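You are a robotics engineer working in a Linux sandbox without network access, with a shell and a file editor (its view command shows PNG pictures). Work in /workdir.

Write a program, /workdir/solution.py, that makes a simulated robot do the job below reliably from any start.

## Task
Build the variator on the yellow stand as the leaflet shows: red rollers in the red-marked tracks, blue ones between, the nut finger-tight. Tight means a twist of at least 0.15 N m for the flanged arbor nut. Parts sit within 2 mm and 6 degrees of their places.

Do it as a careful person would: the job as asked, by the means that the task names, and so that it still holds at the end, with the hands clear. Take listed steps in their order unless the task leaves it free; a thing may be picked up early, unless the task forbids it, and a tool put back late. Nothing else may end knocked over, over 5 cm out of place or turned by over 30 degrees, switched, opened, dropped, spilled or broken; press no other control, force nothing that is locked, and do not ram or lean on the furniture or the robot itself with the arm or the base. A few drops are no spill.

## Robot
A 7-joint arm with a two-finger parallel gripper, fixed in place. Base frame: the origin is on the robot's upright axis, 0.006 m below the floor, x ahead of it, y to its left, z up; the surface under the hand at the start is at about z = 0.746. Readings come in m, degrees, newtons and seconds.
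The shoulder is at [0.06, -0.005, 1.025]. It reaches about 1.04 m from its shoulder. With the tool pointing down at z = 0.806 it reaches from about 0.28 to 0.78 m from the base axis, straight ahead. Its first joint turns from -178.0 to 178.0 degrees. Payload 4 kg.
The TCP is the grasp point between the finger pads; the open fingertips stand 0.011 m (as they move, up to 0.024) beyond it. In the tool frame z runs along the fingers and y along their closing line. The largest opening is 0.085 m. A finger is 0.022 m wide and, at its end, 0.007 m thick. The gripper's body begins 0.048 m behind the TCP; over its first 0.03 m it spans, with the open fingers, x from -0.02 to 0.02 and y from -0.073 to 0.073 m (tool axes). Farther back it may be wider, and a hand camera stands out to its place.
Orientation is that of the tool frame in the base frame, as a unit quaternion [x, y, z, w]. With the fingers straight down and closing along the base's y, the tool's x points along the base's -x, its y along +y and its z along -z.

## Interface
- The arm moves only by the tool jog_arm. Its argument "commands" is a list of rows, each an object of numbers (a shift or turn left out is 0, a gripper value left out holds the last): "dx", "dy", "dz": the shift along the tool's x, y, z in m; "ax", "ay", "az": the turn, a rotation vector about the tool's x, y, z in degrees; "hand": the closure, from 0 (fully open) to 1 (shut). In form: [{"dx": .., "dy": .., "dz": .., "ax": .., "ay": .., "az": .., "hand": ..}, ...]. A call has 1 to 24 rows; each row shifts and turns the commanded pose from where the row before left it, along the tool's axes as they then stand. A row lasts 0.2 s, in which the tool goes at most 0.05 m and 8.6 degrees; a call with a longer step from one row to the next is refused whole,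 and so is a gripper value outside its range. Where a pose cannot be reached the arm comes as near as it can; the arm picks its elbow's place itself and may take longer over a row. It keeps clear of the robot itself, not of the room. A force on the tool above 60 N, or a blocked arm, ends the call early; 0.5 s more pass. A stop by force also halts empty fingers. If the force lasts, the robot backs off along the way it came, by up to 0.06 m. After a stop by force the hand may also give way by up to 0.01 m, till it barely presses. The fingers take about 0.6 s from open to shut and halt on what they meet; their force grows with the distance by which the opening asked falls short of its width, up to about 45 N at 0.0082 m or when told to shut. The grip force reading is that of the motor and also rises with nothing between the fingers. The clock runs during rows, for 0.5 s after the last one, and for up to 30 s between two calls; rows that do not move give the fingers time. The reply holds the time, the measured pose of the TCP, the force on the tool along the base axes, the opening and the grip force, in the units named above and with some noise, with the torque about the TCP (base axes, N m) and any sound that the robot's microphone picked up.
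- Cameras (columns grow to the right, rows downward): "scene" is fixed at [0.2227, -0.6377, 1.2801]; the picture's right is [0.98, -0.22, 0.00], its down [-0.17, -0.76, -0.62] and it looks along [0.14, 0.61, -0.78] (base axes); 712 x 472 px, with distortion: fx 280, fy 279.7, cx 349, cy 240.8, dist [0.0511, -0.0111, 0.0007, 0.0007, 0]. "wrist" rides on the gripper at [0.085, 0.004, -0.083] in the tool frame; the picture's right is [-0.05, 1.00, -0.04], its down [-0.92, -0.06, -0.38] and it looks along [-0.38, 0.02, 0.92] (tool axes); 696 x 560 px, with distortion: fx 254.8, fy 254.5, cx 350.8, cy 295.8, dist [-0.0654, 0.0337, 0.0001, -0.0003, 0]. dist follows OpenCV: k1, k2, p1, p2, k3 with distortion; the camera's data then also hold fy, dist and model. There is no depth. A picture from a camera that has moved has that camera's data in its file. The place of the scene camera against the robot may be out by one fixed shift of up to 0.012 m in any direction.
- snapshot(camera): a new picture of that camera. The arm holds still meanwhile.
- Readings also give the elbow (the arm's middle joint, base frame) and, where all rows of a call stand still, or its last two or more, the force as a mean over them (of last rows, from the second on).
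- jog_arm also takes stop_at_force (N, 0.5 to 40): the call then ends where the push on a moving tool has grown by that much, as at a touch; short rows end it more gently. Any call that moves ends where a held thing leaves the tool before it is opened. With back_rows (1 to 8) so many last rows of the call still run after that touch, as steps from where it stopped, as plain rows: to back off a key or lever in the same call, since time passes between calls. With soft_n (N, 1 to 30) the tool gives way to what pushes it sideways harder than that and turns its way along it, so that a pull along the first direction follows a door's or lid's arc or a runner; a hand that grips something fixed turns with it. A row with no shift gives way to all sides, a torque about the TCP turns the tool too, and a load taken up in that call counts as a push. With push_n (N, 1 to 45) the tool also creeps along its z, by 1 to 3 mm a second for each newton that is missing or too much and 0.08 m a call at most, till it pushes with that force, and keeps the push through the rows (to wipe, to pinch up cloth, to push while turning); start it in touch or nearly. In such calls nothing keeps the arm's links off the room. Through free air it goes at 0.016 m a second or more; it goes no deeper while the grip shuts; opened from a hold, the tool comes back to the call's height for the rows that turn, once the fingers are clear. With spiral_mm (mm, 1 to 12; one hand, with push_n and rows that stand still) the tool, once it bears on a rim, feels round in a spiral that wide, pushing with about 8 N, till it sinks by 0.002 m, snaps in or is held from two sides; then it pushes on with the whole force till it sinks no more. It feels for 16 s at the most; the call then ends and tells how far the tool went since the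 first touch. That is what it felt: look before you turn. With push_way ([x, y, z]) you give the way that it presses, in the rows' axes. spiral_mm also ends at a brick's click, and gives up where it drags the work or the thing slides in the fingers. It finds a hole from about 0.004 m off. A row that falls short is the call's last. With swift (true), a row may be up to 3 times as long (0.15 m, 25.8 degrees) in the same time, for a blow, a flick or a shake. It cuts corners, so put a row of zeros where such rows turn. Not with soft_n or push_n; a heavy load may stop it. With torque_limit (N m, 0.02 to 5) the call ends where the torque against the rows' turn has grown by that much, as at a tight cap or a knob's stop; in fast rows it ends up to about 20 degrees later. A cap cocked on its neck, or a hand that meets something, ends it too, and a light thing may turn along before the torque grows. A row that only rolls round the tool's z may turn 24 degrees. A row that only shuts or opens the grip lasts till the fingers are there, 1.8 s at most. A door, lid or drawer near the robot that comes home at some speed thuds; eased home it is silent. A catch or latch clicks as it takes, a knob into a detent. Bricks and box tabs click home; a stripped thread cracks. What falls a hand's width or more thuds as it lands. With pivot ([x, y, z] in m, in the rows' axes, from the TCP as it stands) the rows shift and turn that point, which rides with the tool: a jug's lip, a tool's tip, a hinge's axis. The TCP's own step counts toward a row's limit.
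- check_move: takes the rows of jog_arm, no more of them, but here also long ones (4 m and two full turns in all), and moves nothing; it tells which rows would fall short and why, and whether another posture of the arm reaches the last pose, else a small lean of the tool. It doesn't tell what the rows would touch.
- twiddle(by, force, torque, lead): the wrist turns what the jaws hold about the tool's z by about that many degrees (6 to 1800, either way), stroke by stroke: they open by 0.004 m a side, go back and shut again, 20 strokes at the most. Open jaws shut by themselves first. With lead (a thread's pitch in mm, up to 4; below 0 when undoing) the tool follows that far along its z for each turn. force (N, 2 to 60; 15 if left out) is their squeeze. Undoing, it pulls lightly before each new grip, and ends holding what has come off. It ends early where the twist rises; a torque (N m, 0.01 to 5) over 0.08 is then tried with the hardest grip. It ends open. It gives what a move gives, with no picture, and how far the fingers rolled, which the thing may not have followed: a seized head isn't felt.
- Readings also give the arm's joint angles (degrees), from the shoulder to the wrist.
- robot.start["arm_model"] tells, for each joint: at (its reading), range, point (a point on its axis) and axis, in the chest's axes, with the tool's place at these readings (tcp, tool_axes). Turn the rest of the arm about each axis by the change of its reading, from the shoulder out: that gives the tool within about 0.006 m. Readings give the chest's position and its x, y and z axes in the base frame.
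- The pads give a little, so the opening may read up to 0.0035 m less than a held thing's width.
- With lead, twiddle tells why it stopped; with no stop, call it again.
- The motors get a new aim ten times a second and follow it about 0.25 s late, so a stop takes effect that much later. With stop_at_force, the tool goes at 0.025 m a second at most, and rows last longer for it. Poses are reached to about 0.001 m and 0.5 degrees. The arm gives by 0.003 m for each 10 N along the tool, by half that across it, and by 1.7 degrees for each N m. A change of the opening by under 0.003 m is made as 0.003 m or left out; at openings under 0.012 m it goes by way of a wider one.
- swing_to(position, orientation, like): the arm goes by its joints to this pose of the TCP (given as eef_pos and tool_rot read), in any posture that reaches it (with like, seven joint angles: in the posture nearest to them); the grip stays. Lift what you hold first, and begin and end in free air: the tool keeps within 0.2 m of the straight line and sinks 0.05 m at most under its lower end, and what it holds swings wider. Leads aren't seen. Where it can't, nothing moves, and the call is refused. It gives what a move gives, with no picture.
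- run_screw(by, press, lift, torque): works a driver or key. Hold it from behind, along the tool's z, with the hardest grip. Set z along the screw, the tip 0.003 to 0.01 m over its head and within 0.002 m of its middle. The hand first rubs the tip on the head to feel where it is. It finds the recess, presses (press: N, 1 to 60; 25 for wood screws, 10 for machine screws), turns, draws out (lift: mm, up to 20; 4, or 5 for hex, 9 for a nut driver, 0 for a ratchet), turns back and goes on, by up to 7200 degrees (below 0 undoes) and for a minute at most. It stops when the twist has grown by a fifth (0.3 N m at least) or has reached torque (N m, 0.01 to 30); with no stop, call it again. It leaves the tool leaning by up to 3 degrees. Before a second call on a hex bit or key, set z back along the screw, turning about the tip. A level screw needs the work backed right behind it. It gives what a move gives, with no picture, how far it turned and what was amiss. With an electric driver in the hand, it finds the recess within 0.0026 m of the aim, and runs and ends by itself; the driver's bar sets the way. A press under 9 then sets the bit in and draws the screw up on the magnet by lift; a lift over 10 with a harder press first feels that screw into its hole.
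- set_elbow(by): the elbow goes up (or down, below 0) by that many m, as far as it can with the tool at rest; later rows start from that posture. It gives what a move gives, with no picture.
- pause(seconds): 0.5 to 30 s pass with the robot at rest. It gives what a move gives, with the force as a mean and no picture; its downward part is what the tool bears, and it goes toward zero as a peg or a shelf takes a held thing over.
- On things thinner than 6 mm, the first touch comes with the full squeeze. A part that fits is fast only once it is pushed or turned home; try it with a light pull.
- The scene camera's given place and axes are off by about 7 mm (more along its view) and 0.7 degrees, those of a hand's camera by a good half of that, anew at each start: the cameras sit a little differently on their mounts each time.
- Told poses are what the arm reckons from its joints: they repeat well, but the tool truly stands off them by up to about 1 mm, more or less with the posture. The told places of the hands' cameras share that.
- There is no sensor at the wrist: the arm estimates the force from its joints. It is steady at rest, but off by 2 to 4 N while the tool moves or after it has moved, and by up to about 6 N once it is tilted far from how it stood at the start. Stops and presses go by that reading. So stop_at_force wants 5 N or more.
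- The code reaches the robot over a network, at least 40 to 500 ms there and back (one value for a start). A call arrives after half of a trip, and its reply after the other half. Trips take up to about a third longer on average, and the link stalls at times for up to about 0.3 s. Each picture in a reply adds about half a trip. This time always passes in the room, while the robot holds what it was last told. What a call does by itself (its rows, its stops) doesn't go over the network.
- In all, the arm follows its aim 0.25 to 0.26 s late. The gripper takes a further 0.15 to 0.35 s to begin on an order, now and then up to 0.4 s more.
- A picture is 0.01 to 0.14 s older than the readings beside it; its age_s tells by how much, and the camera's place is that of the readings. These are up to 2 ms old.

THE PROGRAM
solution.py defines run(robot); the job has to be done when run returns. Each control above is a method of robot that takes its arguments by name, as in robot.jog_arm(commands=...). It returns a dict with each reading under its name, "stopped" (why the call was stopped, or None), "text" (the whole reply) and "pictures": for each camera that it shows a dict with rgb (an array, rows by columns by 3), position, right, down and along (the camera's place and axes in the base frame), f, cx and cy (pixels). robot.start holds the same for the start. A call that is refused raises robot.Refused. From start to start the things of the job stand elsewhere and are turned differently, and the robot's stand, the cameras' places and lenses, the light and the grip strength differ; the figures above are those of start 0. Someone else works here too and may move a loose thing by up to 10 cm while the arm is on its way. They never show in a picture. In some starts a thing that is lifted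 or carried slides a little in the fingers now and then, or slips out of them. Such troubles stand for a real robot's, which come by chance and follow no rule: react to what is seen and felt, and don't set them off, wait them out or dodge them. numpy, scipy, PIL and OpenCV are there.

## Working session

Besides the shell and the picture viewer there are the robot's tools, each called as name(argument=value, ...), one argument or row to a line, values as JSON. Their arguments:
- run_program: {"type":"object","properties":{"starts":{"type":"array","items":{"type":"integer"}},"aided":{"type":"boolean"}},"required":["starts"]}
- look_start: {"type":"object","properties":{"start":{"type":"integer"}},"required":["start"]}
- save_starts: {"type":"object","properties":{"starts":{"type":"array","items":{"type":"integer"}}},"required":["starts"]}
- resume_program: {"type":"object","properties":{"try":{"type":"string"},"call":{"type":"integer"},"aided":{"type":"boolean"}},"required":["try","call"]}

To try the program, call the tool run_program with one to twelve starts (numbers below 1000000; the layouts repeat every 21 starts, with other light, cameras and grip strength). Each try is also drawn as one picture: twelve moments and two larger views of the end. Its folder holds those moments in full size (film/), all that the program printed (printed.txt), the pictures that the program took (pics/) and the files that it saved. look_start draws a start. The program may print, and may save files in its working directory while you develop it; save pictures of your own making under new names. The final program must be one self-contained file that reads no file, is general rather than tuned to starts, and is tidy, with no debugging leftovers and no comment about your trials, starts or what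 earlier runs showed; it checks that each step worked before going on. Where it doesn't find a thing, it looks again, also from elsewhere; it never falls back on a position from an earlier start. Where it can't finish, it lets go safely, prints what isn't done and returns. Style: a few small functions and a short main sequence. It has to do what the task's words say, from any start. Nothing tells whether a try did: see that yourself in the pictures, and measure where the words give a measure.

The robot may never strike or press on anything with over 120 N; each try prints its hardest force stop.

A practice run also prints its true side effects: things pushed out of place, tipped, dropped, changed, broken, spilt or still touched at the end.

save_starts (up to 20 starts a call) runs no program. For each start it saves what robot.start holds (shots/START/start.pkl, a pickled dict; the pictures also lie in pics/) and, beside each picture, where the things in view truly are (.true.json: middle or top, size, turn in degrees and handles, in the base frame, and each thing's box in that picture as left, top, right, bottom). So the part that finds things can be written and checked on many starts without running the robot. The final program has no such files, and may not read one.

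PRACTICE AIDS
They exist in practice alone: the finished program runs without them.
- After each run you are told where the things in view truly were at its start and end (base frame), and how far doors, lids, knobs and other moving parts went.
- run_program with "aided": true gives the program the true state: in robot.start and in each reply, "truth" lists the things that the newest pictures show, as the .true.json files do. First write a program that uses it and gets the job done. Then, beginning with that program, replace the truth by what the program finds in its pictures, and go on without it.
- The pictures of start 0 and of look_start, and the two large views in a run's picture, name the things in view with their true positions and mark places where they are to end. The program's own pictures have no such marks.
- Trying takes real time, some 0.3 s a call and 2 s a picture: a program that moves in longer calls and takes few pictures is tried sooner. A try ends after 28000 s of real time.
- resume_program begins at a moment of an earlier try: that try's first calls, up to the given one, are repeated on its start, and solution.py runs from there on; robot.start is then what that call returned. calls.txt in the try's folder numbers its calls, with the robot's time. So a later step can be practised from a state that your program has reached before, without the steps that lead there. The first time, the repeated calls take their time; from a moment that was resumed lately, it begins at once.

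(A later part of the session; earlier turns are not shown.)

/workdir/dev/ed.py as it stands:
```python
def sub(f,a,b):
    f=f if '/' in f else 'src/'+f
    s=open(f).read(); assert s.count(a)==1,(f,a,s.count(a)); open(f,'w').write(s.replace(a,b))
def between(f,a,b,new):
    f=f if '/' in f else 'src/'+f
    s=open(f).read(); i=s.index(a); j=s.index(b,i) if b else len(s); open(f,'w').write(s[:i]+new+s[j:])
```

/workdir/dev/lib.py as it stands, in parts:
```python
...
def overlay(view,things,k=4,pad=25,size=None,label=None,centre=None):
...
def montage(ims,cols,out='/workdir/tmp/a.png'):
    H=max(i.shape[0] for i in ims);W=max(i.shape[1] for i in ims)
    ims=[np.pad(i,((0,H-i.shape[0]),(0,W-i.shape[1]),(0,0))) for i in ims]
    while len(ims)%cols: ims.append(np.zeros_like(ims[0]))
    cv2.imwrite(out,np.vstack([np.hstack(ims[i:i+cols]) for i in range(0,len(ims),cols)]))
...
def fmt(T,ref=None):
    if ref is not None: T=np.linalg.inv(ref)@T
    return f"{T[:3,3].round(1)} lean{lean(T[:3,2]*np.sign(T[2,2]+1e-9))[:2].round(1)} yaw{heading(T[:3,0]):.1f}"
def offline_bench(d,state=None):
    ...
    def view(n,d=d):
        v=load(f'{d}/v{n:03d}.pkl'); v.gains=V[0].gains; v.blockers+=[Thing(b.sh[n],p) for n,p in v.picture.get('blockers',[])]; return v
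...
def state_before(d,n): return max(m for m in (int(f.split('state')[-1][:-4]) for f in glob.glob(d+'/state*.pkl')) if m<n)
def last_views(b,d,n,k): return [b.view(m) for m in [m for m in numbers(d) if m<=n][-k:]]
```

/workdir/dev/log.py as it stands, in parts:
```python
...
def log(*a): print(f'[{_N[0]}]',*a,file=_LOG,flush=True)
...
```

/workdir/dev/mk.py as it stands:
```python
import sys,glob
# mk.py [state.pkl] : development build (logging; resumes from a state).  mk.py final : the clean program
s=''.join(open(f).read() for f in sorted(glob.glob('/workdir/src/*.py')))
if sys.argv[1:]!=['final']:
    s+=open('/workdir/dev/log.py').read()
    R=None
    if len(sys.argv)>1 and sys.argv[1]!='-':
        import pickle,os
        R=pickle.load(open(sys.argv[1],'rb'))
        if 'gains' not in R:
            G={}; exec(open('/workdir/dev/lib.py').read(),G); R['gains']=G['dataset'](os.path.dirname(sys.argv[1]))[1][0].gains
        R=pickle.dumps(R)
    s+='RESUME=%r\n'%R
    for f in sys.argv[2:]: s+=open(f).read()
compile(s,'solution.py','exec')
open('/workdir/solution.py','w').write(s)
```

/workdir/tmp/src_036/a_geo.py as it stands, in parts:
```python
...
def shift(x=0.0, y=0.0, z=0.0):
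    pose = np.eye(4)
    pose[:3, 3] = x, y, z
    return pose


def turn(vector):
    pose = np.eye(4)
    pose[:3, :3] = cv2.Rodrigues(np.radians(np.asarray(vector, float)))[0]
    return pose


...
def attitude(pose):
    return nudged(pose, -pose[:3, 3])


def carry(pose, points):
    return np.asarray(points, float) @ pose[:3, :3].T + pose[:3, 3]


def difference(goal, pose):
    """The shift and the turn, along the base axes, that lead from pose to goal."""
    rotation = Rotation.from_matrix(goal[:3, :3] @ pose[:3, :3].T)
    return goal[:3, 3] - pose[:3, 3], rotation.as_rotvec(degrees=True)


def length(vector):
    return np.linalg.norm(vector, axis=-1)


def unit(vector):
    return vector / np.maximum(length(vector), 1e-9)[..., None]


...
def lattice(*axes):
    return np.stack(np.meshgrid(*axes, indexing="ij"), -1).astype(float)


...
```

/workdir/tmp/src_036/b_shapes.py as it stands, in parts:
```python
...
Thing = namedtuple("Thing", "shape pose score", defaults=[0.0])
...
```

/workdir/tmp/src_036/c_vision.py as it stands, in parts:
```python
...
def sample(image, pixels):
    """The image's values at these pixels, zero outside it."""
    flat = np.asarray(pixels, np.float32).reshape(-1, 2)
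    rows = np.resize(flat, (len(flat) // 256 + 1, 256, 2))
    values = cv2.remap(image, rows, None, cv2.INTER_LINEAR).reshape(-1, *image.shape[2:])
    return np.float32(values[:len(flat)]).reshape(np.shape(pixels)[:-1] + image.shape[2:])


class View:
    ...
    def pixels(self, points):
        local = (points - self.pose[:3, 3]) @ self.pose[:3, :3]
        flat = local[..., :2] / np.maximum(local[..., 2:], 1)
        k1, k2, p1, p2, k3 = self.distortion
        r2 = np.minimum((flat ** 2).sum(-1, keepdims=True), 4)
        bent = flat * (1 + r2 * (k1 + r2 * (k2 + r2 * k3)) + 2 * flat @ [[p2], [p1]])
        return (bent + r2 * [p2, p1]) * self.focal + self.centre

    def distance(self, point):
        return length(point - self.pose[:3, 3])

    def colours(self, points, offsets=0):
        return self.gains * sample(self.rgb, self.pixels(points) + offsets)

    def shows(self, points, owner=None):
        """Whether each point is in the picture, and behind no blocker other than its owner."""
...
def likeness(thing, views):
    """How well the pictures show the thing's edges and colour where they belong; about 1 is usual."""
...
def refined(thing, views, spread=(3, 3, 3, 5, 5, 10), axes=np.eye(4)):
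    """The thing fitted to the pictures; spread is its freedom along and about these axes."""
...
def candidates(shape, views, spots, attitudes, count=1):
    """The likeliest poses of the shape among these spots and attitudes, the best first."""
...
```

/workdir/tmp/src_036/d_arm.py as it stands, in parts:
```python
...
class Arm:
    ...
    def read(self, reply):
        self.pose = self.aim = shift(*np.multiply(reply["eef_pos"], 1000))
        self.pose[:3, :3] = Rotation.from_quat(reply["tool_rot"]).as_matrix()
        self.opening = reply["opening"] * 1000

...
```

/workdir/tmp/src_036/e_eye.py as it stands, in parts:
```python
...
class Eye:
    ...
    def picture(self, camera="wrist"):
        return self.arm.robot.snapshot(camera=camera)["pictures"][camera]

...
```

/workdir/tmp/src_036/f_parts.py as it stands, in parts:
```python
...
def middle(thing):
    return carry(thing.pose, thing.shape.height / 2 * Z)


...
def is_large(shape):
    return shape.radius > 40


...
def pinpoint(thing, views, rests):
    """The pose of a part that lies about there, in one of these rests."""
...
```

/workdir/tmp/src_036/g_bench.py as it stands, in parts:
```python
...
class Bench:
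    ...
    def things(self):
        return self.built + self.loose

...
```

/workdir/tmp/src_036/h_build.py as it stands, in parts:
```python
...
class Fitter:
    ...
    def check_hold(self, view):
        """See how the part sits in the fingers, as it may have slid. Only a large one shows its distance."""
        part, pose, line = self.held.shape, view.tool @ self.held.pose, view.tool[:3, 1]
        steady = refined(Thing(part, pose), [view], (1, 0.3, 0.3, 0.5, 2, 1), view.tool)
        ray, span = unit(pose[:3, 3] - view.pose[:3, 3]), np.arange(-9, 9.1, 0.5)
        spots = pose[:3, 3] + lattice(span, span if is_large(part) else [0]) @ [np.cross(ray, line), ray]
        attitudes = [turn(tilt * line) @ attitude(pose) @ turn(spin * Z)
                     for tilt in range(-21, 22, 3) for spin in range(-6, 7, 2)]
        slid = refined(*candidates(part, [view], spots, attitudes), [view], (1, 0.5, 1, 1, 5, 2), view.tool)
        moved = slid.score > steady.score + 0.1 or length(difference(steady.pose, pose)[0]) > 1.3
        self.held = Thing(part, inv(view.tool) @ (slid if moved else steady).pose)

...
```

View /workdir/runs/036_start142/film.png

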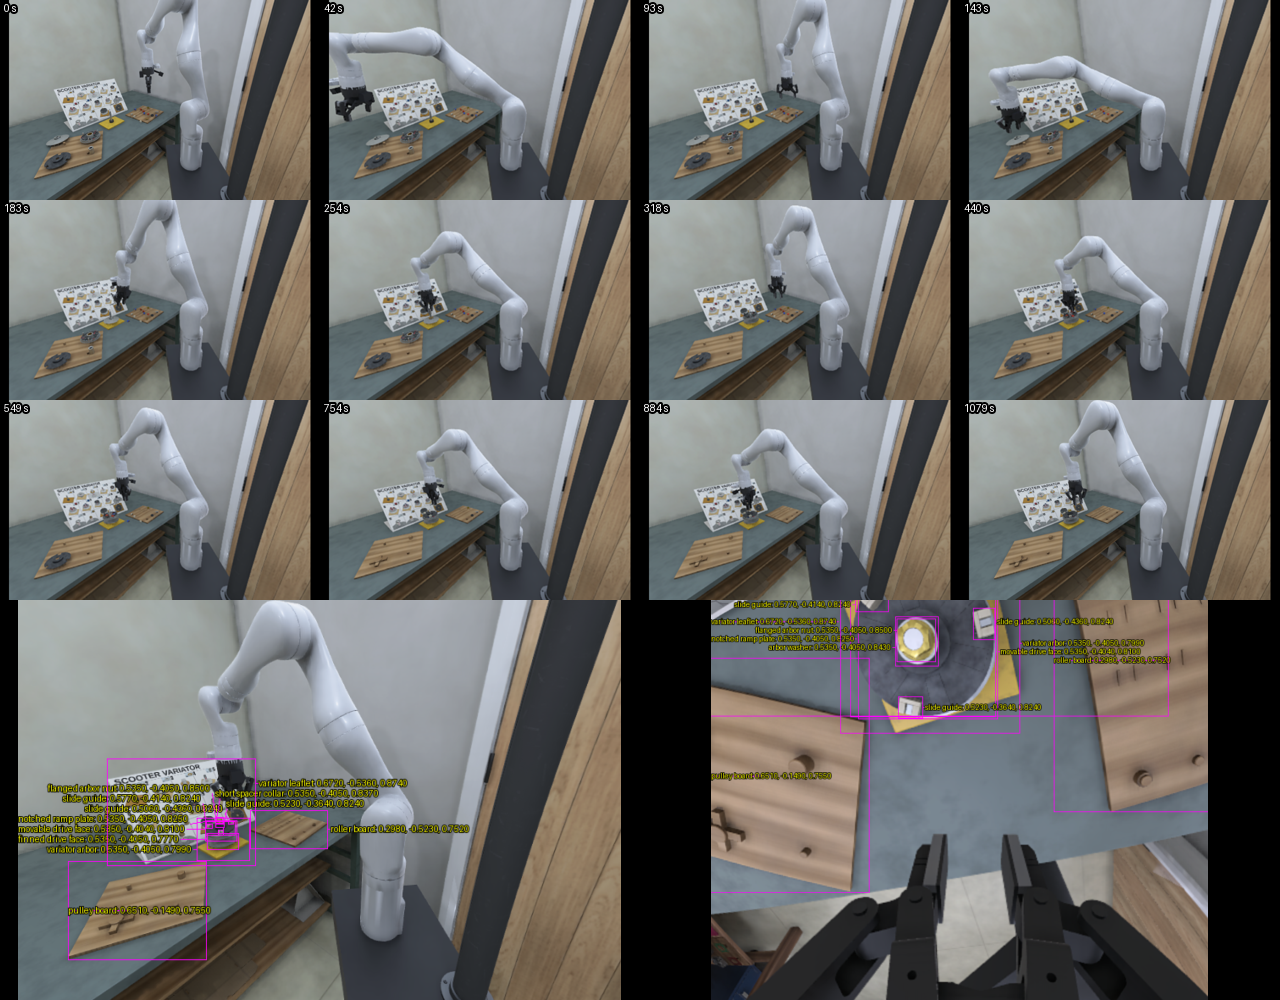

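```bash
cd /workdir; cat dev/lib.py | head -80; ls runs | tail -30; df -h /workdir | tail -1
```

```text
import glob,pickle,sys,time
for f in sorted(glob.glob('/workdir/src/*.py')): exec(compile(open(f).read(),f,'exec'))
np.set_printoptions(precision=2,suppress=True,linewidth=200)
def lean(axis): return unit(np.cross(Z, axis)+1e-8*X) * np.degrees(np.arccos(np.clip(axis[2], -1, 1)))
def old(f):
    p=pickle.load(open(f,'rb')); T=shift(*p['tcp']*1000); T[:3,:3]=p['R']; return p,T
def overlay(view,things,k=4,pad=25,size=None,label=None,centre=None):
    if not isinstance(things,list): things=[things]
    px=[view.trace(t,view.visible_edges(t))[0] for t in things]
    a=view.pixels(carry(things[0].pose,things[0].shape.points))
    c=(a.min(0)+a.max(0))/2; r=min(300,(a.max(0)-a.min(0)).max()/2+pad)
    if size: k=size/(2*r)
    n=int(round(2*r*k))
    M=np.array([[k,0,-(c[0]-r)*k],[0,k,-(c[1]-r)*k]])
    im=cv2.warpAffine(view.rgb,M,(n,n),flags=cv2.INTER_CUBIC).clip(0,255).astype(np.uint8)[:,:,::-1].copy()
    for p,col in zip(px,[(0,255,0),(255,0,255),(0,255,255),(255,255,0)]*9):
        for q in p@M[:,:2].T+M[:,2]: cv2.circle(im,(int(q[0]*16),int(q[1]*16)),14,col,-1,cv2.LINE_AA,4)
    if label: cv2.putText(im,label,(3,14),0,.45,(0,0,255),1)
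    return im
def montage(ims,cols,out='/workdir/tmp/a.png'):
    H=max(i.shape[0] for i in ims);W=max(i.shape[1] for i in ims)
    ims=[np.pad(i,((0,H-i.shape[0]),(0,W-i.shape[1]),(0,0))) for i in ims]
    while len(ims)%cols: ims.append(np.zeros_like(ims[0]))
    cv2.imwrite(out,np.vstack([np.hstack(ims[i:i+cols]) for i in range(0,len(ims),cols)]))
def load(f,mount=None):
    p=pickle.load(open(f,'rb'))
    if p['rgb'].ndim!=3: p['rgb']=cv2.imdecode(p['rgb'],1)
    v=View(p,p['tool']@(p['mount'] if mount is None else mount),[Thing(hand(round(p['opening'])),p['tool'])]); v.tool=p['tool']; v.n=int(f[-7:-4]); return v
def dataset(d):
    c=pickle.load(open(d+'/cal.pkl','rb')); told,mount,pose,k,truth=c[:5]
    ns=c[5] if len(c)>5 else range(3,26,2)
    V=[load(f'{d}/v{n:03d}.pkl',mount) for n in ns]; Eye.__new__(Eye).balance_white(V)
    return Thing(Shape(STAND,k),pose),V,list(truth.values())
def fmt(T,ref=None):
    if ref is not None: T=np.linalg.inv(ref)@T
    return f"{T[:3,3].round(1)} lean{lean(T[:3,2]*np.sign(T[2,2]+1e-9))[:2].round(1)} yaw{heading(T[:3,0]):.1f}"
def offline_bench(d,state=None):
    __import__("gc").collect()
    class R: start=pickle.load(open('/workdir/shots/0/start.pkl','rb'))
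    stand,V,T=dataset(d); b=Bench.__new__(Bench); b.arm=Arm(R); b.wrist=Shape(WRIST); b.views=V; b.size=stand.shape.size
    b.parts=[Part(k,b.size) for k in KINDS]; b.sh={p.kind.name:p for p in b.parts}; b.sh[None]=stand.shape
    b.blanks=[]
    if state is None:
        b.foot=stand.pose[:3,3]; b.leaflet=find_leaflet(V,b.foot,b.arm.outward(b.foot)); b.built=[stand]; b.loose=[]; b.bumps=[]; b.face=b.red_track=None; b.T=T
    else:
        b.__dict__.update(pickle.load(open(state if isinstance(state,str) else f'{d}/state{state:03d}.pkl','rb')))
        b.built,b.loose=([Thing(b.sh[n],p,1) for n,p in L] for L in (b.built,b.loose))
    def view(n,d=d):
        v=load(f'{d}/v{n:03d}.pkl'); v.gains=V[0].gains; v.blockers+=[Thing(b.sh[n],p) for n,p in v.picture.get('blockers',[])]; return v
    b.view=view
    return b
def numbers(d): return sorted(int(f.split('/v')[-1][:-4]) for f in glob.glob(d+'/v*.pkl'))
def state_before(d,n): return max(m for m in (int(f.split('state')[-1][:-4]) for f in glob.glob(d+'/state*.pkl')) if m<n)
def last_views(b,d,n,k): return [b.view(m) for m in [m for m in numbers(d) if m<=n][-k:]]
028_start71
028_start74
028_start75
029_start74
030_start74
031_start76
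031_start77
031_start78
031_start79
031_start80
032_start76
032_start78
032_start79
032_start81
033_start100
033_start96
033_start97
033_start98
033_start99
034_start98
035_start101
035_start102
035_start103
035_start121
035_start86
036_start110
036_start113
036_start115
036_start116
036_start142
/dev/vda        252G  9.9G   72G  13% /
```

```bash
cd /workdir && cat > tmp/leaf.py <<'EOF'
exec(open('dev/lib.py').read())
ims=[]
ds=[d for d in sorted(glob.glob('runs/03[1356]_*'))]
for d in ds:
    try: b=offline_bench(d)
    except Exception as e: print(d,e); continue
    P=b.leaflet@turn(60*X)
    g=carry(P,lattice(np.arange(-225,225,1.1),np.arange(305,10,-1.1),[2]))[:,:,0].swapaxes(0,1)
    sc=[v.shows(g[::10,::10].reshape(-1,3)).mean()-v.distance(g.mean((0,1)))/3000 for v in b.views]
    v=b.views[int(np.argmax(sc))]
    im=sample(v.rgb,v.pixels(g)).astype(np.uint8)[:,:,::-1].copy()
    cv2.putText(im,d[5:],(3,260),0,.45,(0,0,255),1)
    ims.append(im)
montage(ims[:16],4)
EOF
python3 tmp/leaf.py
```

```text
(no output)
```

View /workdir/tmp/a.png

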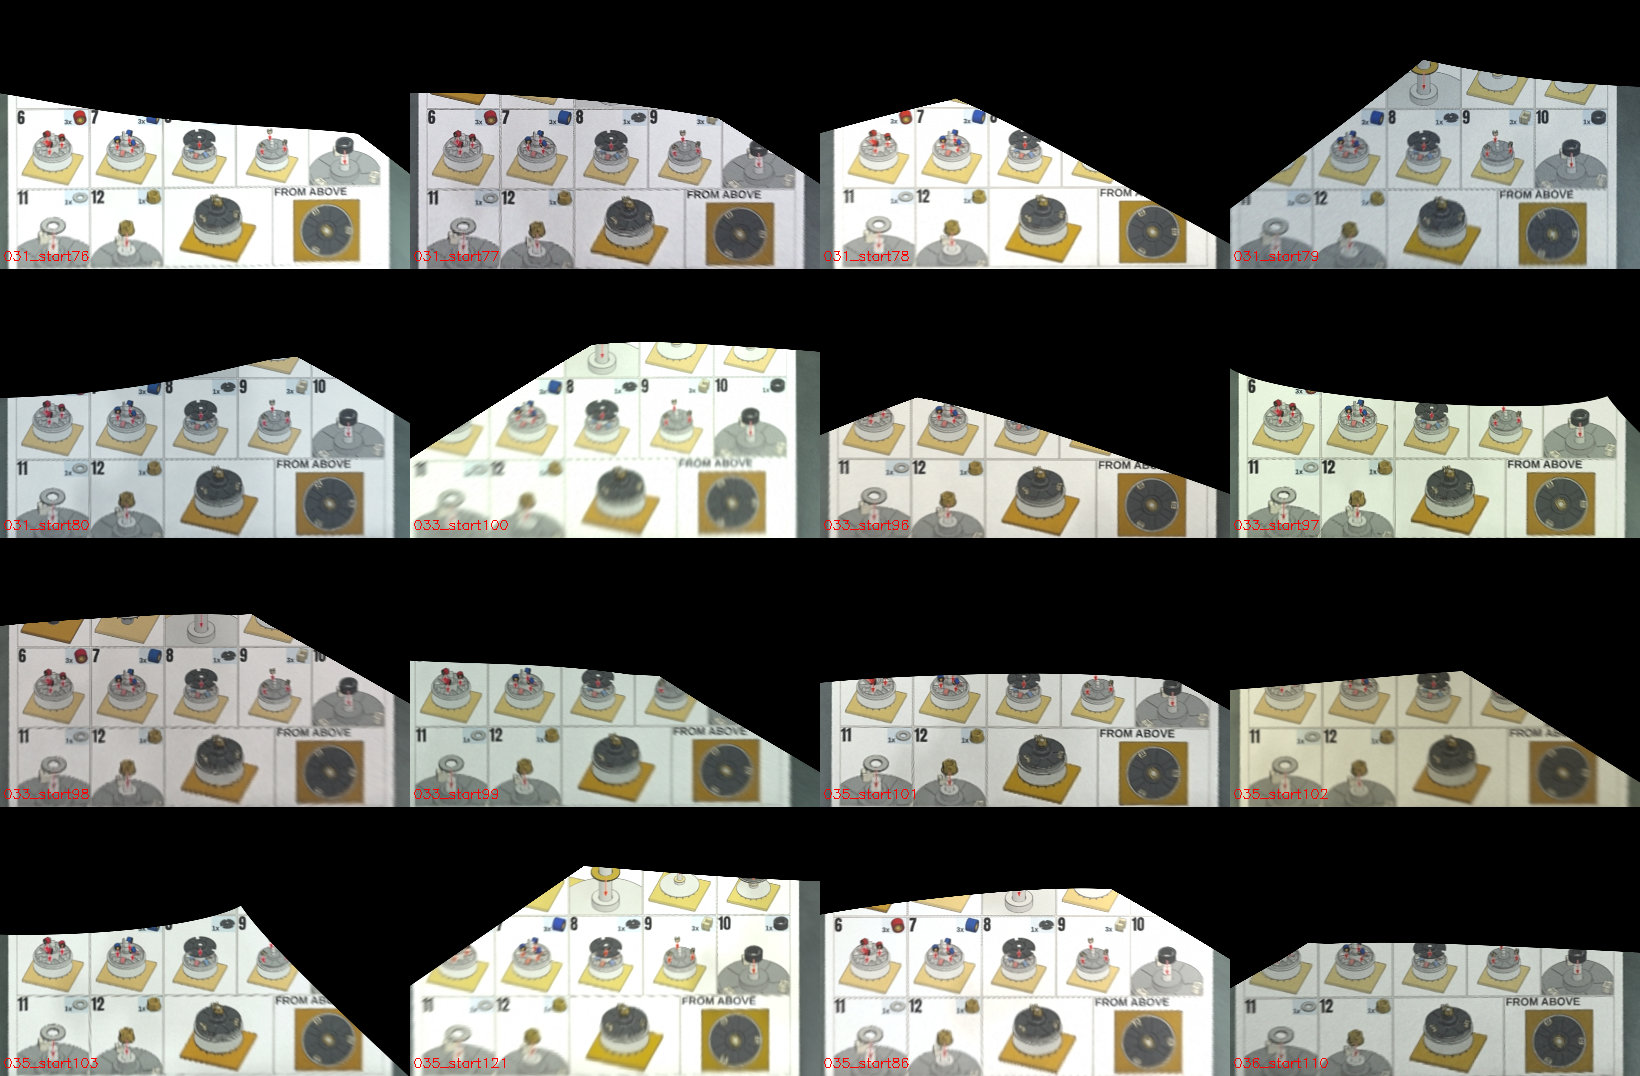

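```bash
cd /workdir && cat > tmp/hold.py <<'EOF'
import glob,re
for f in sorted(glob.glob('runs/0[23]*/log.txt')):
    if f<'runs/026': continue
    part=None; L=open(f).read().split('\n')
    for i,l in enumerate(L):
        if 'ATTEMPT' in l: part=l.split('ATTEMPT ')[1]
        m=re.match(r'\[(\d+)\]\s+hold \[(.*?)\] \[(.*?)\] (\S+)(.*)',l)
        if m:
            a=[float(x) for x in m[2].split()]; r=[float(x) for x in m[3].split()]
            if max(map(abs,a))>1.4 or abs(r[1])>4:
                nxt=[x for x in L[i+1:i+60] if 'insert' in x or 'TROUBLE' in x][:1]
                print(f[5:-8],m[1],part,a,r,m[4],m[5],'|',nxt[0][6:70] if nxt else '')
EOF
python3 tmp/hold.py | cut -c1-200
```

```text
027_start73 147 movable face [3.0, 0.1, 5.5] [-0.3, 8.6, -2.0] 0.66  truth[-3.7 -0.5  1.1] t0 |  insert [41.7, 40.7, 40.0, 40.0, 1.5]
033_start97 465 ramp plate [-0.6, -0.1, 2.4] [0.2, 0.0, 3.2] 1.12  truth[-0.   1.2 -0.6] t0 |  insert [-0.3]
035_start103 436 collar [-0.6, 0.2, 1.7] [3.4, 6.6, 4.8] 0.95  truth[ 0.8 -0.3 -2.4] t2 |  insert [20.7, 1.6]
036_start113 436 collar [0.7, 0.0, 1.2] [-0.3, 13.9, -2.0] 0.65  truth[ 2.3 -0.  -2.1] t1 |  insert [11.1, 11.4, 2.5]
036_start113 494 nut [-0.4, -0.2, 1.0] [-1.0, 14.9, -5.1] 0.31   |  insert [1.5]
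```

```bash
cd /workdir && ls dev; cat > tmp/t20.py <<'EOF'
exec(open('dev/lib.py').read())
ims=[]
for d,n in (('runs/035_start103',436),('runs/036_start113',436),('runs/036_start113',494),('runs/036_start115',490)):
    b=offline_bench(d,state_before(d,n)); v=b.view(n)
    t=v.blockers[-1]; part,pose,line=t.shape,t.pose,v.tool[:3,1]
    steady=refined(Thing(part,pose),[v],(1,0.3,0.3,0.5,2,1),v.tool)
    ray, span = unit(pose[:3, 3] - v.pose[:3, 3]), np.arange(-9, 9.1, 0.5)
    spots = pose[:3, 3] + lattice(span, span if is_large(part) else [0]) @ [np.cross(ray, line), ray]
    attitudes = [turn(tilt * line) @ attitude(pose) @ turn(spin * Z) for tilt in range(-21, 22, 3) for spin in range(-6, 7, 2)]
    slid = refined(*candidates(part, [v], spots, attitudes), [v], (1, 0.5, 1, 1, 5, 2), v.tool)
    print(d,n,round(likeness(t,[v]),2),round(steady.score,2),round(slid.score,2),[(x@v.tool[:3,:3]).round(1) for x in difference(steady.pose,pose)])
    ims+=[overlay(v,x,size=330) for x in (t,steady,slid)]
montage(ims,3)
EOF
python3 tmp/t20.py
```

```text
ba.py
base.py
drop_test.py
ed.py
ex1.py
ex2.py
ex3.py
ex4.py
f_drop.py
f_park.py
lg
lib.py
log.py
mk.py
rz.py
show.py
sum.py
survey_test.py
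truth.pkl
x_flat.py
x_topple.py
runs/035_start103 436 0.59 0.74 0.89 [array([-0.8, -0.3,  0. ]), array([-0.1,  1. ,  0.2])]
runs/036_start113 436 0.71 0.84 0.86 [array([0.5, 0.2, 0.1]), array([ 0.2, -2.9,  0. ])]
runs/036_start113 494 0.05 0.13 0.48 [array([0.2, 0. , 0. ]), array([ 0. , -3.1, -0. ])]
runs/036_start115 490 0.32 0.56 0.57 [array([-1.4, -0.3, -0.1]), array([-0.2, -2.9,  0.1])]
```

View /workdir/tmp/a.png

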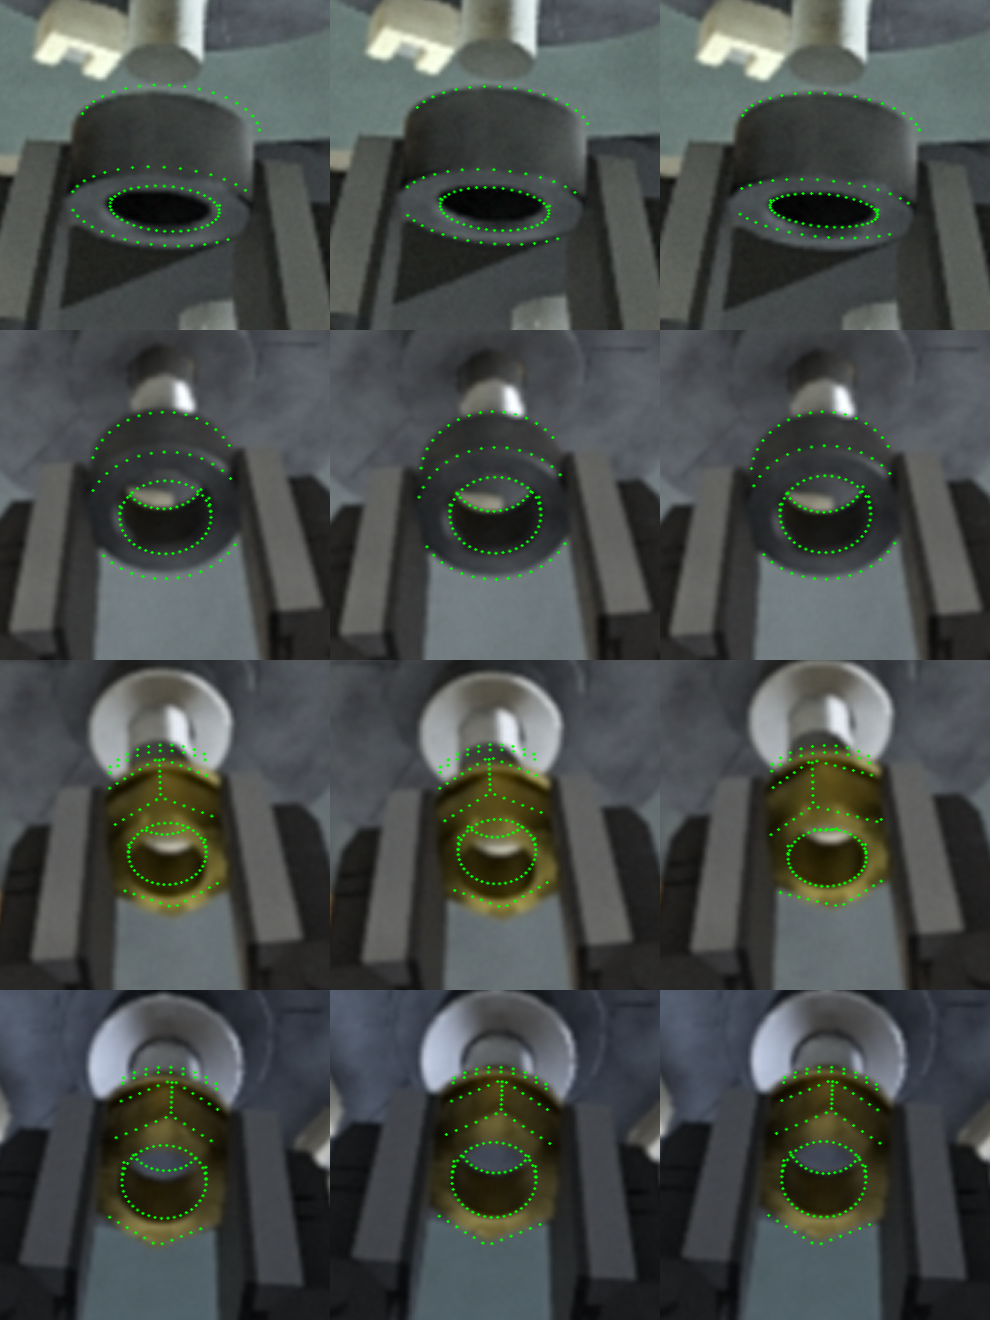

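```bash
cd /workdir && sed -i 's/t=v.blockers\[-1\]; part,pose,line=t.shape,t.pose,v.tool\[:3,1\]/t=v.blockers[-1]; t=Thing(t.shape,v.tool@inv(v.picture["armpose"])@t.pose); print(difference(v.tool,v.picture["armpose"])); part,pose,line=t.shape,t.pose,v.tool[:3,1]/; s/for x in difference(steady.pose,pose)\])/for x in difference(steady.pose,pose)+difference(slid.pose,pose)])/' tmp/t20.py && python3 tmp/t20.py; sed -n '/^\[425\]/,/^\[446\]/p' runs/036_start113/log.txt | cut -c1-220
```

```text
(array([0.72, 0.74, 0.22]), array([-0.06, -0.23, -0.01]))
runs/035_start103 436 0.86 0.7 0.95 [array([-0.5,  0.1,  0.1]), array([ 0.1,  1.3, -0.2]), array([-0. ,  0.2,  1.3]), array([3.4, 6.6, 4.8])]
(array([-0.27,  0.56,  0.48]), array([0.12, 0.02, 0.02]))
runs/036_start113 436 0.44 0.82 0.65 [array([1.4, 0.2, 0.2]), array([ 0.3, -2.9,  0. ]), array([2.1, 0. , 1. ]), array([-0.3, 13.9, -2. ])]
(array([-0.15,  0.62, -0.47]), array([ 0.13,  0.01, -0.01]))
runs/036_start113 494 0.06 0.58 0.31 [array([-2.1, -0.2, -0. ]), array([-0.1,  1.1, -0.1]), array([ 1.2, -0.1,  0.8]), array([-1. , 14.9, -5.1])]
(array([ 0.02,  0.37, -0.35]), array([ 0.05, -0.05, -0.07]))
runs/036_start115 490 0.36 0.56 0.57 [array([-1.4, -0. , -0.1]), array([-0.1, -2.9,  0.2]), array([-1.3, -0. , -0.3]), array([-0.4, -3.6,  0.6])]
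[425]     jog_arm 3  [  56.4 -673.2  821.6] F [-1.4, 0.1, 0.4] M [-0.01, -0.19, 0.02] w 33.3 0.0 q347 [2.3, 44.5, 3.1] t 723.1 
[426]     jog_arm 5 {'stop_at_force': 7} [  56.1 -672.2  798. ] F [-0.5, 0.6, 1.2] M [-0.03, -0.15, -0.02] w 32.8 0.0 q347 [2.4, 46.4, 3.1] t 724.8 
[427]  grasp collar 1.11 [  56.5 -671.8   14.6] r672 t0 truth[ 1.2 -0.4 -0.8] t0 | tilt -0 yaw 2 w 25.5 0s
[428]     jog_arm 1  [  56.4 -671.2  793.3] F [0.1, 1.5, 0.7] M [-0.25, -0.01, 0.05] w 32.8 0.1 q347 [2.5, 46.9, 3.2] t 727.0 
[429]     jog_arm 7 {'stop_at_force': 7} [  56.6 -671.7  777.9] F [-0.5, 1.7, 4.5] M [0.05, 0.04, 0.09] w 33.3 0.2 q347 [2.5, 47.3, 3.4] t 729.1 
[430]     jog_arm 1  [  57.5 -672.2  778.5] F [-0.2, 2.4, 4.7] M [-0.17, -0.12, 0.05] w 25.2 27.9 q347 [2.4, 47.1, 3.4] t 730.4 
[431]     jog_arm 3  [  56.2 -671.3  806.9] F [-0.7, 1.1, 0.6] M [-0.17, -0.1, 0.04] w 25.2 27.8 q347 [2.6, 46.0, 3.4] t 731.7 
[432]     jog_arm 5  [  56.7 -671.6  939.2] F [-0.9, 1.0, 0.8] M [-0.04, -0.19, 0.06] w 25.2 27.0 q347 [3.4, 31.2, 3.2] t 733.4 
[433]     swing_to 0  [ 306.3 -443.8  939.5] F [0.0, 1.1, -0.8] M [0.04, -0.11, 0.0] w 25.2 27.3 q347 [0.4, 82.9, -0.1] t 736.6 
[435]     jog_arm 5  [ 335.9 -497.4  900.9] F [-0.5, 1.4, 0.5] M [-0.03, -0.06, 0.03] w 25.2 26.5 q347 [0.7, 72.1, 0.8] t 738.7 
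[436]  register [ 0.   0.  -0.5]
[436]  face [-0.2 -0.3  0.3] [-0.   0.   0.2] 0.86 err 0.5 spin -2.3
[436]  hold [0.7 0.  1.2] [-0.3 13.9 -2. ] 0.65 truth[ 2.3 -0.  -2.1] t1
[437]     jog_arm 2  [ 338.2 -501.8  900.5] F [-0.6, 1.1, 1.9] M [-0.14, 0.0, -0.12] w 25.2 27.6 q347 [1.8, 48.8, -1.1] t 741.6 
[438]     jog_arm 20 {'stop_at_force': 7} [ 336.9 -500.3  874.4] F [-1.2, 4.2, 4.1] M [-0.18, 0.32, 0.23] w 25.2 28.0 q347 [1.9, 50.9, -1.0] t 745.6 STOP
[439]     jog_arm 1  [ 337.2 -501.   876.5] F [-3.6, 5.7, 0.3] M [-0.18, 0.18, 0.06] w 25.2 27.0 q347 [1.8, 50.3, -0.9] t 746.5 
[440]     jog_arm 8 {'stop_at_force': 7} [ 337.  -500.9  874.7] F [-1.2, 1.4, -0.3] M [-0.16, -0.05, 0.01] w 25.2 27.3 q347 [1.8, 51.2, -0.8] t 748.2 STOP
[441]     jog_arm 1  [ 337.4 -501.6  878.8] F [-3.0, 2.4, 1.2] M [0.04, -0.02, 0.06] w 25.2 27.1 q347 [1.8, 50.1, -0.8] t 749.1 
[442]     jog_arm 9 {'stop_at_force': 7} [ 337.5 -500.6  865.8] F [-0.1, 3.9, 1.8] M [-0.16, 0.1, 0.19] w 25.2 27.1 q347 [2.0, 51.4, -0.9] t 751.7 STOP
[442]  insert [11.1, 11.4, 2.5]
[443]     jog_arm 1  [ 338.7 -502.1  865.7] F [-0.5, 0.3, 0.8] M [-0.09, -0.03, -0.05] w 28.8 0.1 q347 [1.9, 51.4, -0.8] t 753.0 
[444]     jog_arm 3  [ 337.7 -502.1  890.8] F [-2.3, 1.9, 0.2] M [-0.18, -0.24, -0.14] w 28.8 0.0 q347 [2.0, 49.5, -0.8] t 754.4 
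[446]     jog_arm 1  [ 338.2 -502.3  903.5] F [-0.5, 1.9, -0.4] M [-0.26, -0.06, 0.06] w 28.8 0.1 q347 [2.1, 48.0, -0.8] t 755.7 
```

```bash
cd /workdir && cat > tmp/e.py <<'EOF'
exec(open('dev/ed.py').read())
sub('src/h_build.py','''        moved = slid.score > steady.score + 0.1 or length(difference(steady.pose, pose)[0]) > 1.3
        self.held = Thing(part, inv(view.tool) @ (slid if moved else steady).pose)''','''        doubt = 0.1 if length(difference(steady.pose, pose)[0]) < 1.3 else 0
        self.held = Thing(part, inv(view.tool) @ (slid if slid.score > steady.score + doubt else steady).pose)''')
EOF
python3 tmp/e.py; cat dev/drop_test.py; (timeout 560 python3 dev/drop_test.py 0 2 > tmp/dt0.txt 2>&1 &  timeout 560 python3 dev/drop_test.py 1 2 > tmp/dt1.txt 2>&1; wait); cat tmp/dt0.txt tmp/dt1.txt | cut -c1-200
```

```text
exec(open('/workdir/dev/lib.py').read())
cv2.setNumThreads(1)
import re
NAMES=dict(boss='long',slide='slide',collar='short',nut='flanged')
cases=[]
for d in sorted(glob.glob('runs/03[12]*')):
    for l in open(d+'/log.txt'):
        w=l.split()
        if w[1:2]==['ATTEMPT']: name=' '.join(w[2:])
        if w[1:2]==['FOUND'] and name=='slide guide': cases.append((d,int(w[0][1:-1]),name))
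cases+=[('runs/028_start74',654,'slide guide'),('runs/028_start74',736,'slide guide')]
done=set(); k=0
for d,n,name in cases:
    b=offline_bench(d,state_before(d,n)); p=b.sh[name]; V=last_views(b,d,n,3); m=len(b.loose); b.blanks=[]
    T=[t for v in V for t in v.picture['truth'] if t['name'].startswith(NAMES[name.split()[0]]) and all(length(np.array(t['centre'])*1000-middle(o))>6 for o in b.things() if o.shape is p)]
    if not T: continue
    c=np.array(T[0]['centre'])*1000; key=(d,*(c/6).round())
    if key in done: continue
    done.add(key); k+=1
    if k%int(sys.argv[2])!=int(sys.argv[1]): continue
    t0=time.time(); S=b.look_for(p,V,np.r_[c[:2],b.foot[2]]+[31,20,0],180,b.seats(p) if b.face else [])
    b.note(S,CREDIBLE)
    print(d[5:],n,'t',T[0]['tilt'],'z',round(c[2]-b.foot[2]),[(round(float(t.score),2),int(length(middle(t)-c)),int(slope(t.pose[:3,2]))) for t in b.loose[m:]],'|',[(round(float(t.score),2),int(length(middle(t)-c))) for t in sorted(S,key=lambda t:-t.score) if all(length(middle(t)-middle(o))>9 for o in b.loose[:m])][:4],round(time.time()-t0),flush=True)
031_start78 188 t 180 z 7 [(0.79, 2, 17)] | [(0.79, 2), (0.26, 149), (0.26, 250), (0.18, 215)] 11
031_start79 247 t 90 z 6 [(0.8, 0, 89)] | [(0.8, 0), (0.44, 6), (0.36, 155), (0.34, 2)] 30
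031_start79 345 t 90 z 6 [(0.72, 0, 90)] | [(0.72, 0), (0.47, 1), (0.37, 254), (0.35, 219)] 36
031_start79 407 t 90 z 8 [(0.67, 1, 90)] | [(0.67, 1), (0.64, 0), (0.38, 251), (0.37, 254)] 22
032_start76 190 t 90 z 6 [(0.6, 1, 89)] | [(0.6, 1), (0.58, 226), (0.57, 226), (0.43, 158)] 63
032_start76 283 t 90 z 6 [(0.97, 1, 89)] | [(0.97, 1), (0.54, 153), (0.45, 1), (0.41, 158)] 16
032_start78 276 t 0 z 7 [(0.86, 1, 0)] | [(0.86, 1), (0.37, 217), (0.23, 154), (0.22, 200)] 6
032_start78 375 t 90 z 6 [(0.52, 3, 90)] | [(0.52, 3), (0.48, 4), (0.44, 3), (0.41, 8)] 33
032_start81 116 t 0 z 15 [(0.85, 0, 0)] | [(0.85, 0), (0.38, 243), (0.25, 116), (0.19, 11)] 12
032_start81 192 t 90 z 6 [(0.87, 0, 90)] | [(0.87, 0), (0.51, 2), (0.35, 218), (0.32, 258)] 20
028_start74 654 t 90 z 6 [] | [(0.5, 83), (0.5, 82), (0.49, 82), (0.49, 139)] 68
031_start76 116 t 180 z 7 [(0.81, 2, 0)] | [(0.81, 2), (0.39, 109), (0.36, 190), (0.3, 94)] 9
031_start79 205 t 90 z 14 [(0.67, 0, 89)] | [(0.67, 0), (0.46, 2), (0.34, 227), (0.3, 227)] 36
031_start79 303 t 90 z 6 [(0.68, 0, 90)] | [(0.68, 0), (0.49, 172), (0.36, 3), (0.35, 165)] 30
031_start79 368 t 90 z 8 [(0.92, 0, 89)] | [(0.92, 0), (0.64, 0), (0.63, 2), (0.39, 2)] 38
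031_start80 116 t 180 z 7 [(0.75, 1, 0)] | [(0.75, 1), (0.5, 235), (0.4, 211), (0.35, 212)] 9
032_start76 232 t 90 z 8 [(0.79, 0, 84)] | [(0.79, 0), (0.61, 1), (0.6, 1), (0.49, 248)] 19
032_start78 261 t 56 z 8 [(0.89, 0, 57)] | [(0.89, 0), (0.71, 1), (0.65, 1), (0.59, 2)] 29
032_start78 299 t 71 z 16 [] | [(0.42, 146), (0.42, 146), (0.39, 112), (0.37, 148)] 53
032_start79 177 t 90 z 6 [] | [(0.43, 149), (0.42, 239), (0.4, 148), (0.37, 240)] 64
032_start81 158 t 180 z 7 [(0.72, 1, 179)] | [(0.72, 1), (0.65, 1), (0.59, 1), (0.59, 66)] 64
032_start81 250 t 90 z 6 [(0.62, 1, 90)] | [(0.62, 1), (0.48, 156), (0.45, 155), (0.44, 2)] 61
```

```bash
cd /workdir && cat > tmp/t21.py <<'EOF'
exec(open('dev/lib.py').read())
ims=[]
for d,n in (('runs/028_start74',654),('runs/032_start78',299),('runs/032_start79',177),('runs/032_start78',375)):
    b=offline_bench(d,state_before(d,n)); p=b.sh['slide guide']; V=last_views(b,d,n,3)
    T=[t for v in V for t in v.picture['truth'] if t['name'].startswith('slide') and all(length(np.array(t['centre'])*1000-middle(o))>6 for o in b.things() if o.shape is p)]
    c=np.array(T[0]['centre'])*1000
    t=pinpoint(Thing(p,shift(*c-7*Z)),V,p.kind.rests)
    print(d,n,T[0]['tilt'],fmt(t.pose),round(t.score,2),t.pose[2,:3].round(2),(middle(t)-c).round(1),[v.colours(carry(t.pose,p.body)).mean(0).round() for v in V])
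    for v in V:
        q=v.pixels(c).round().astype(int); ims.append(cv2.resize(np.pad(v.rgb,((30,30),(30,30),(0,0)))[q[1]:q[1]+60,q[0]:q[0]+60,::-1],(240,240),interpolation=cv2.INTER_CUBIC))
    ims+=[overlay(v,t,size=240,pad=10) for v in V]
montage(ims,6)
EOF
python3 tmp/t21.py
```

```text
runs/028_start74 654 90 [ 466.7 -342.8  740.1] lean[ 81.3 -38.6] yaw30.3 0.37 [ 1. -0. -0.] [-0.4  0.4 -0.9] [array([78., 82., 86.], dtype=float32), array([204., 193., 178.], dtype=float32), array([191., 183., 168.], dtype=float32)]
runs/032_start78 299 71 [ 552.7 -357.3  748.2] lean[ 4.6 89.9] yaw-31.3 0.37 [-1.  0. -0.] [  4.2  -2.  -11.8] [array([140., 121.,  92.], dtype=float32), array([165., 148., 120.], dtype=float32), array([157., 140., 113.], dtype=float32)]
runs/032_start79 177 90 [ 322.  -382.6  746.2] lean[-84.9 -29.8] yaw-11.8 0.33 [ 1. -0.  0.] [-0.2  0.6 -0.8] [array([182., 174., 157.], dtype=float32), array([200., 191., 175.], dtype=float32), array([206., 197., 184.], dtype=float32)]
runs/032_start78 375 90 [ 685.1 -224.   745.6] lean[-87.4 -21.4] yaw151.1 0.5 [-1. -0. -0.] [-0.3 -0.3 -4.4] [array([173., 168., 154.], dtype=float32), array([165., 161., 145.], dtype=float32), array([180., 177., 163.], dtype=float32)]
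```

View /workdir/tmp/a.png

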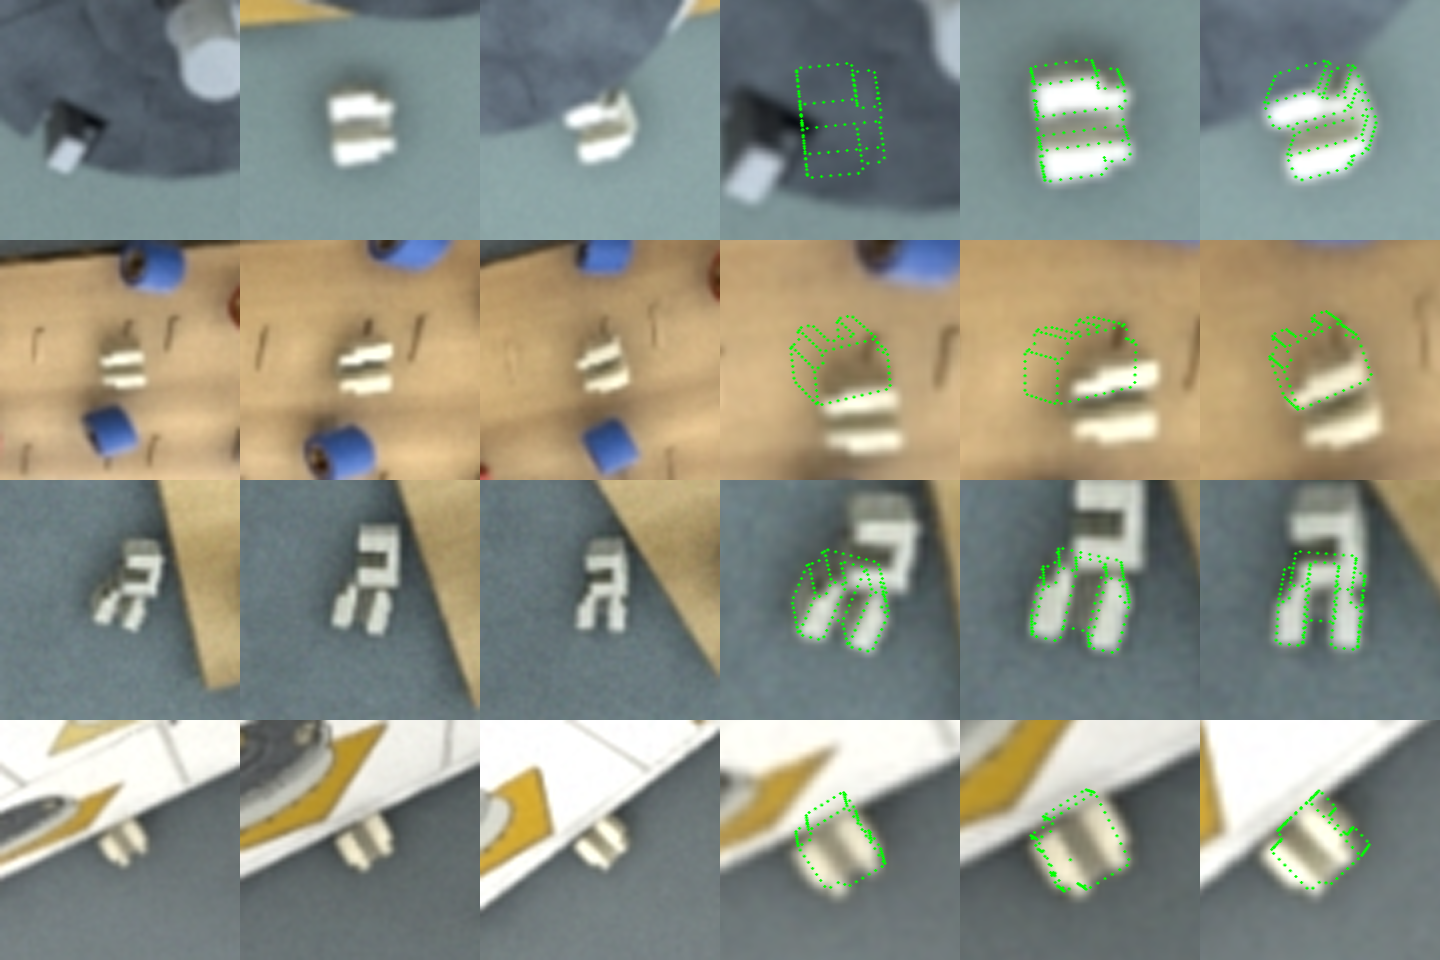

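```bash
cd /workdir && python3 dev/mk.py
```

```text
(no output)
```

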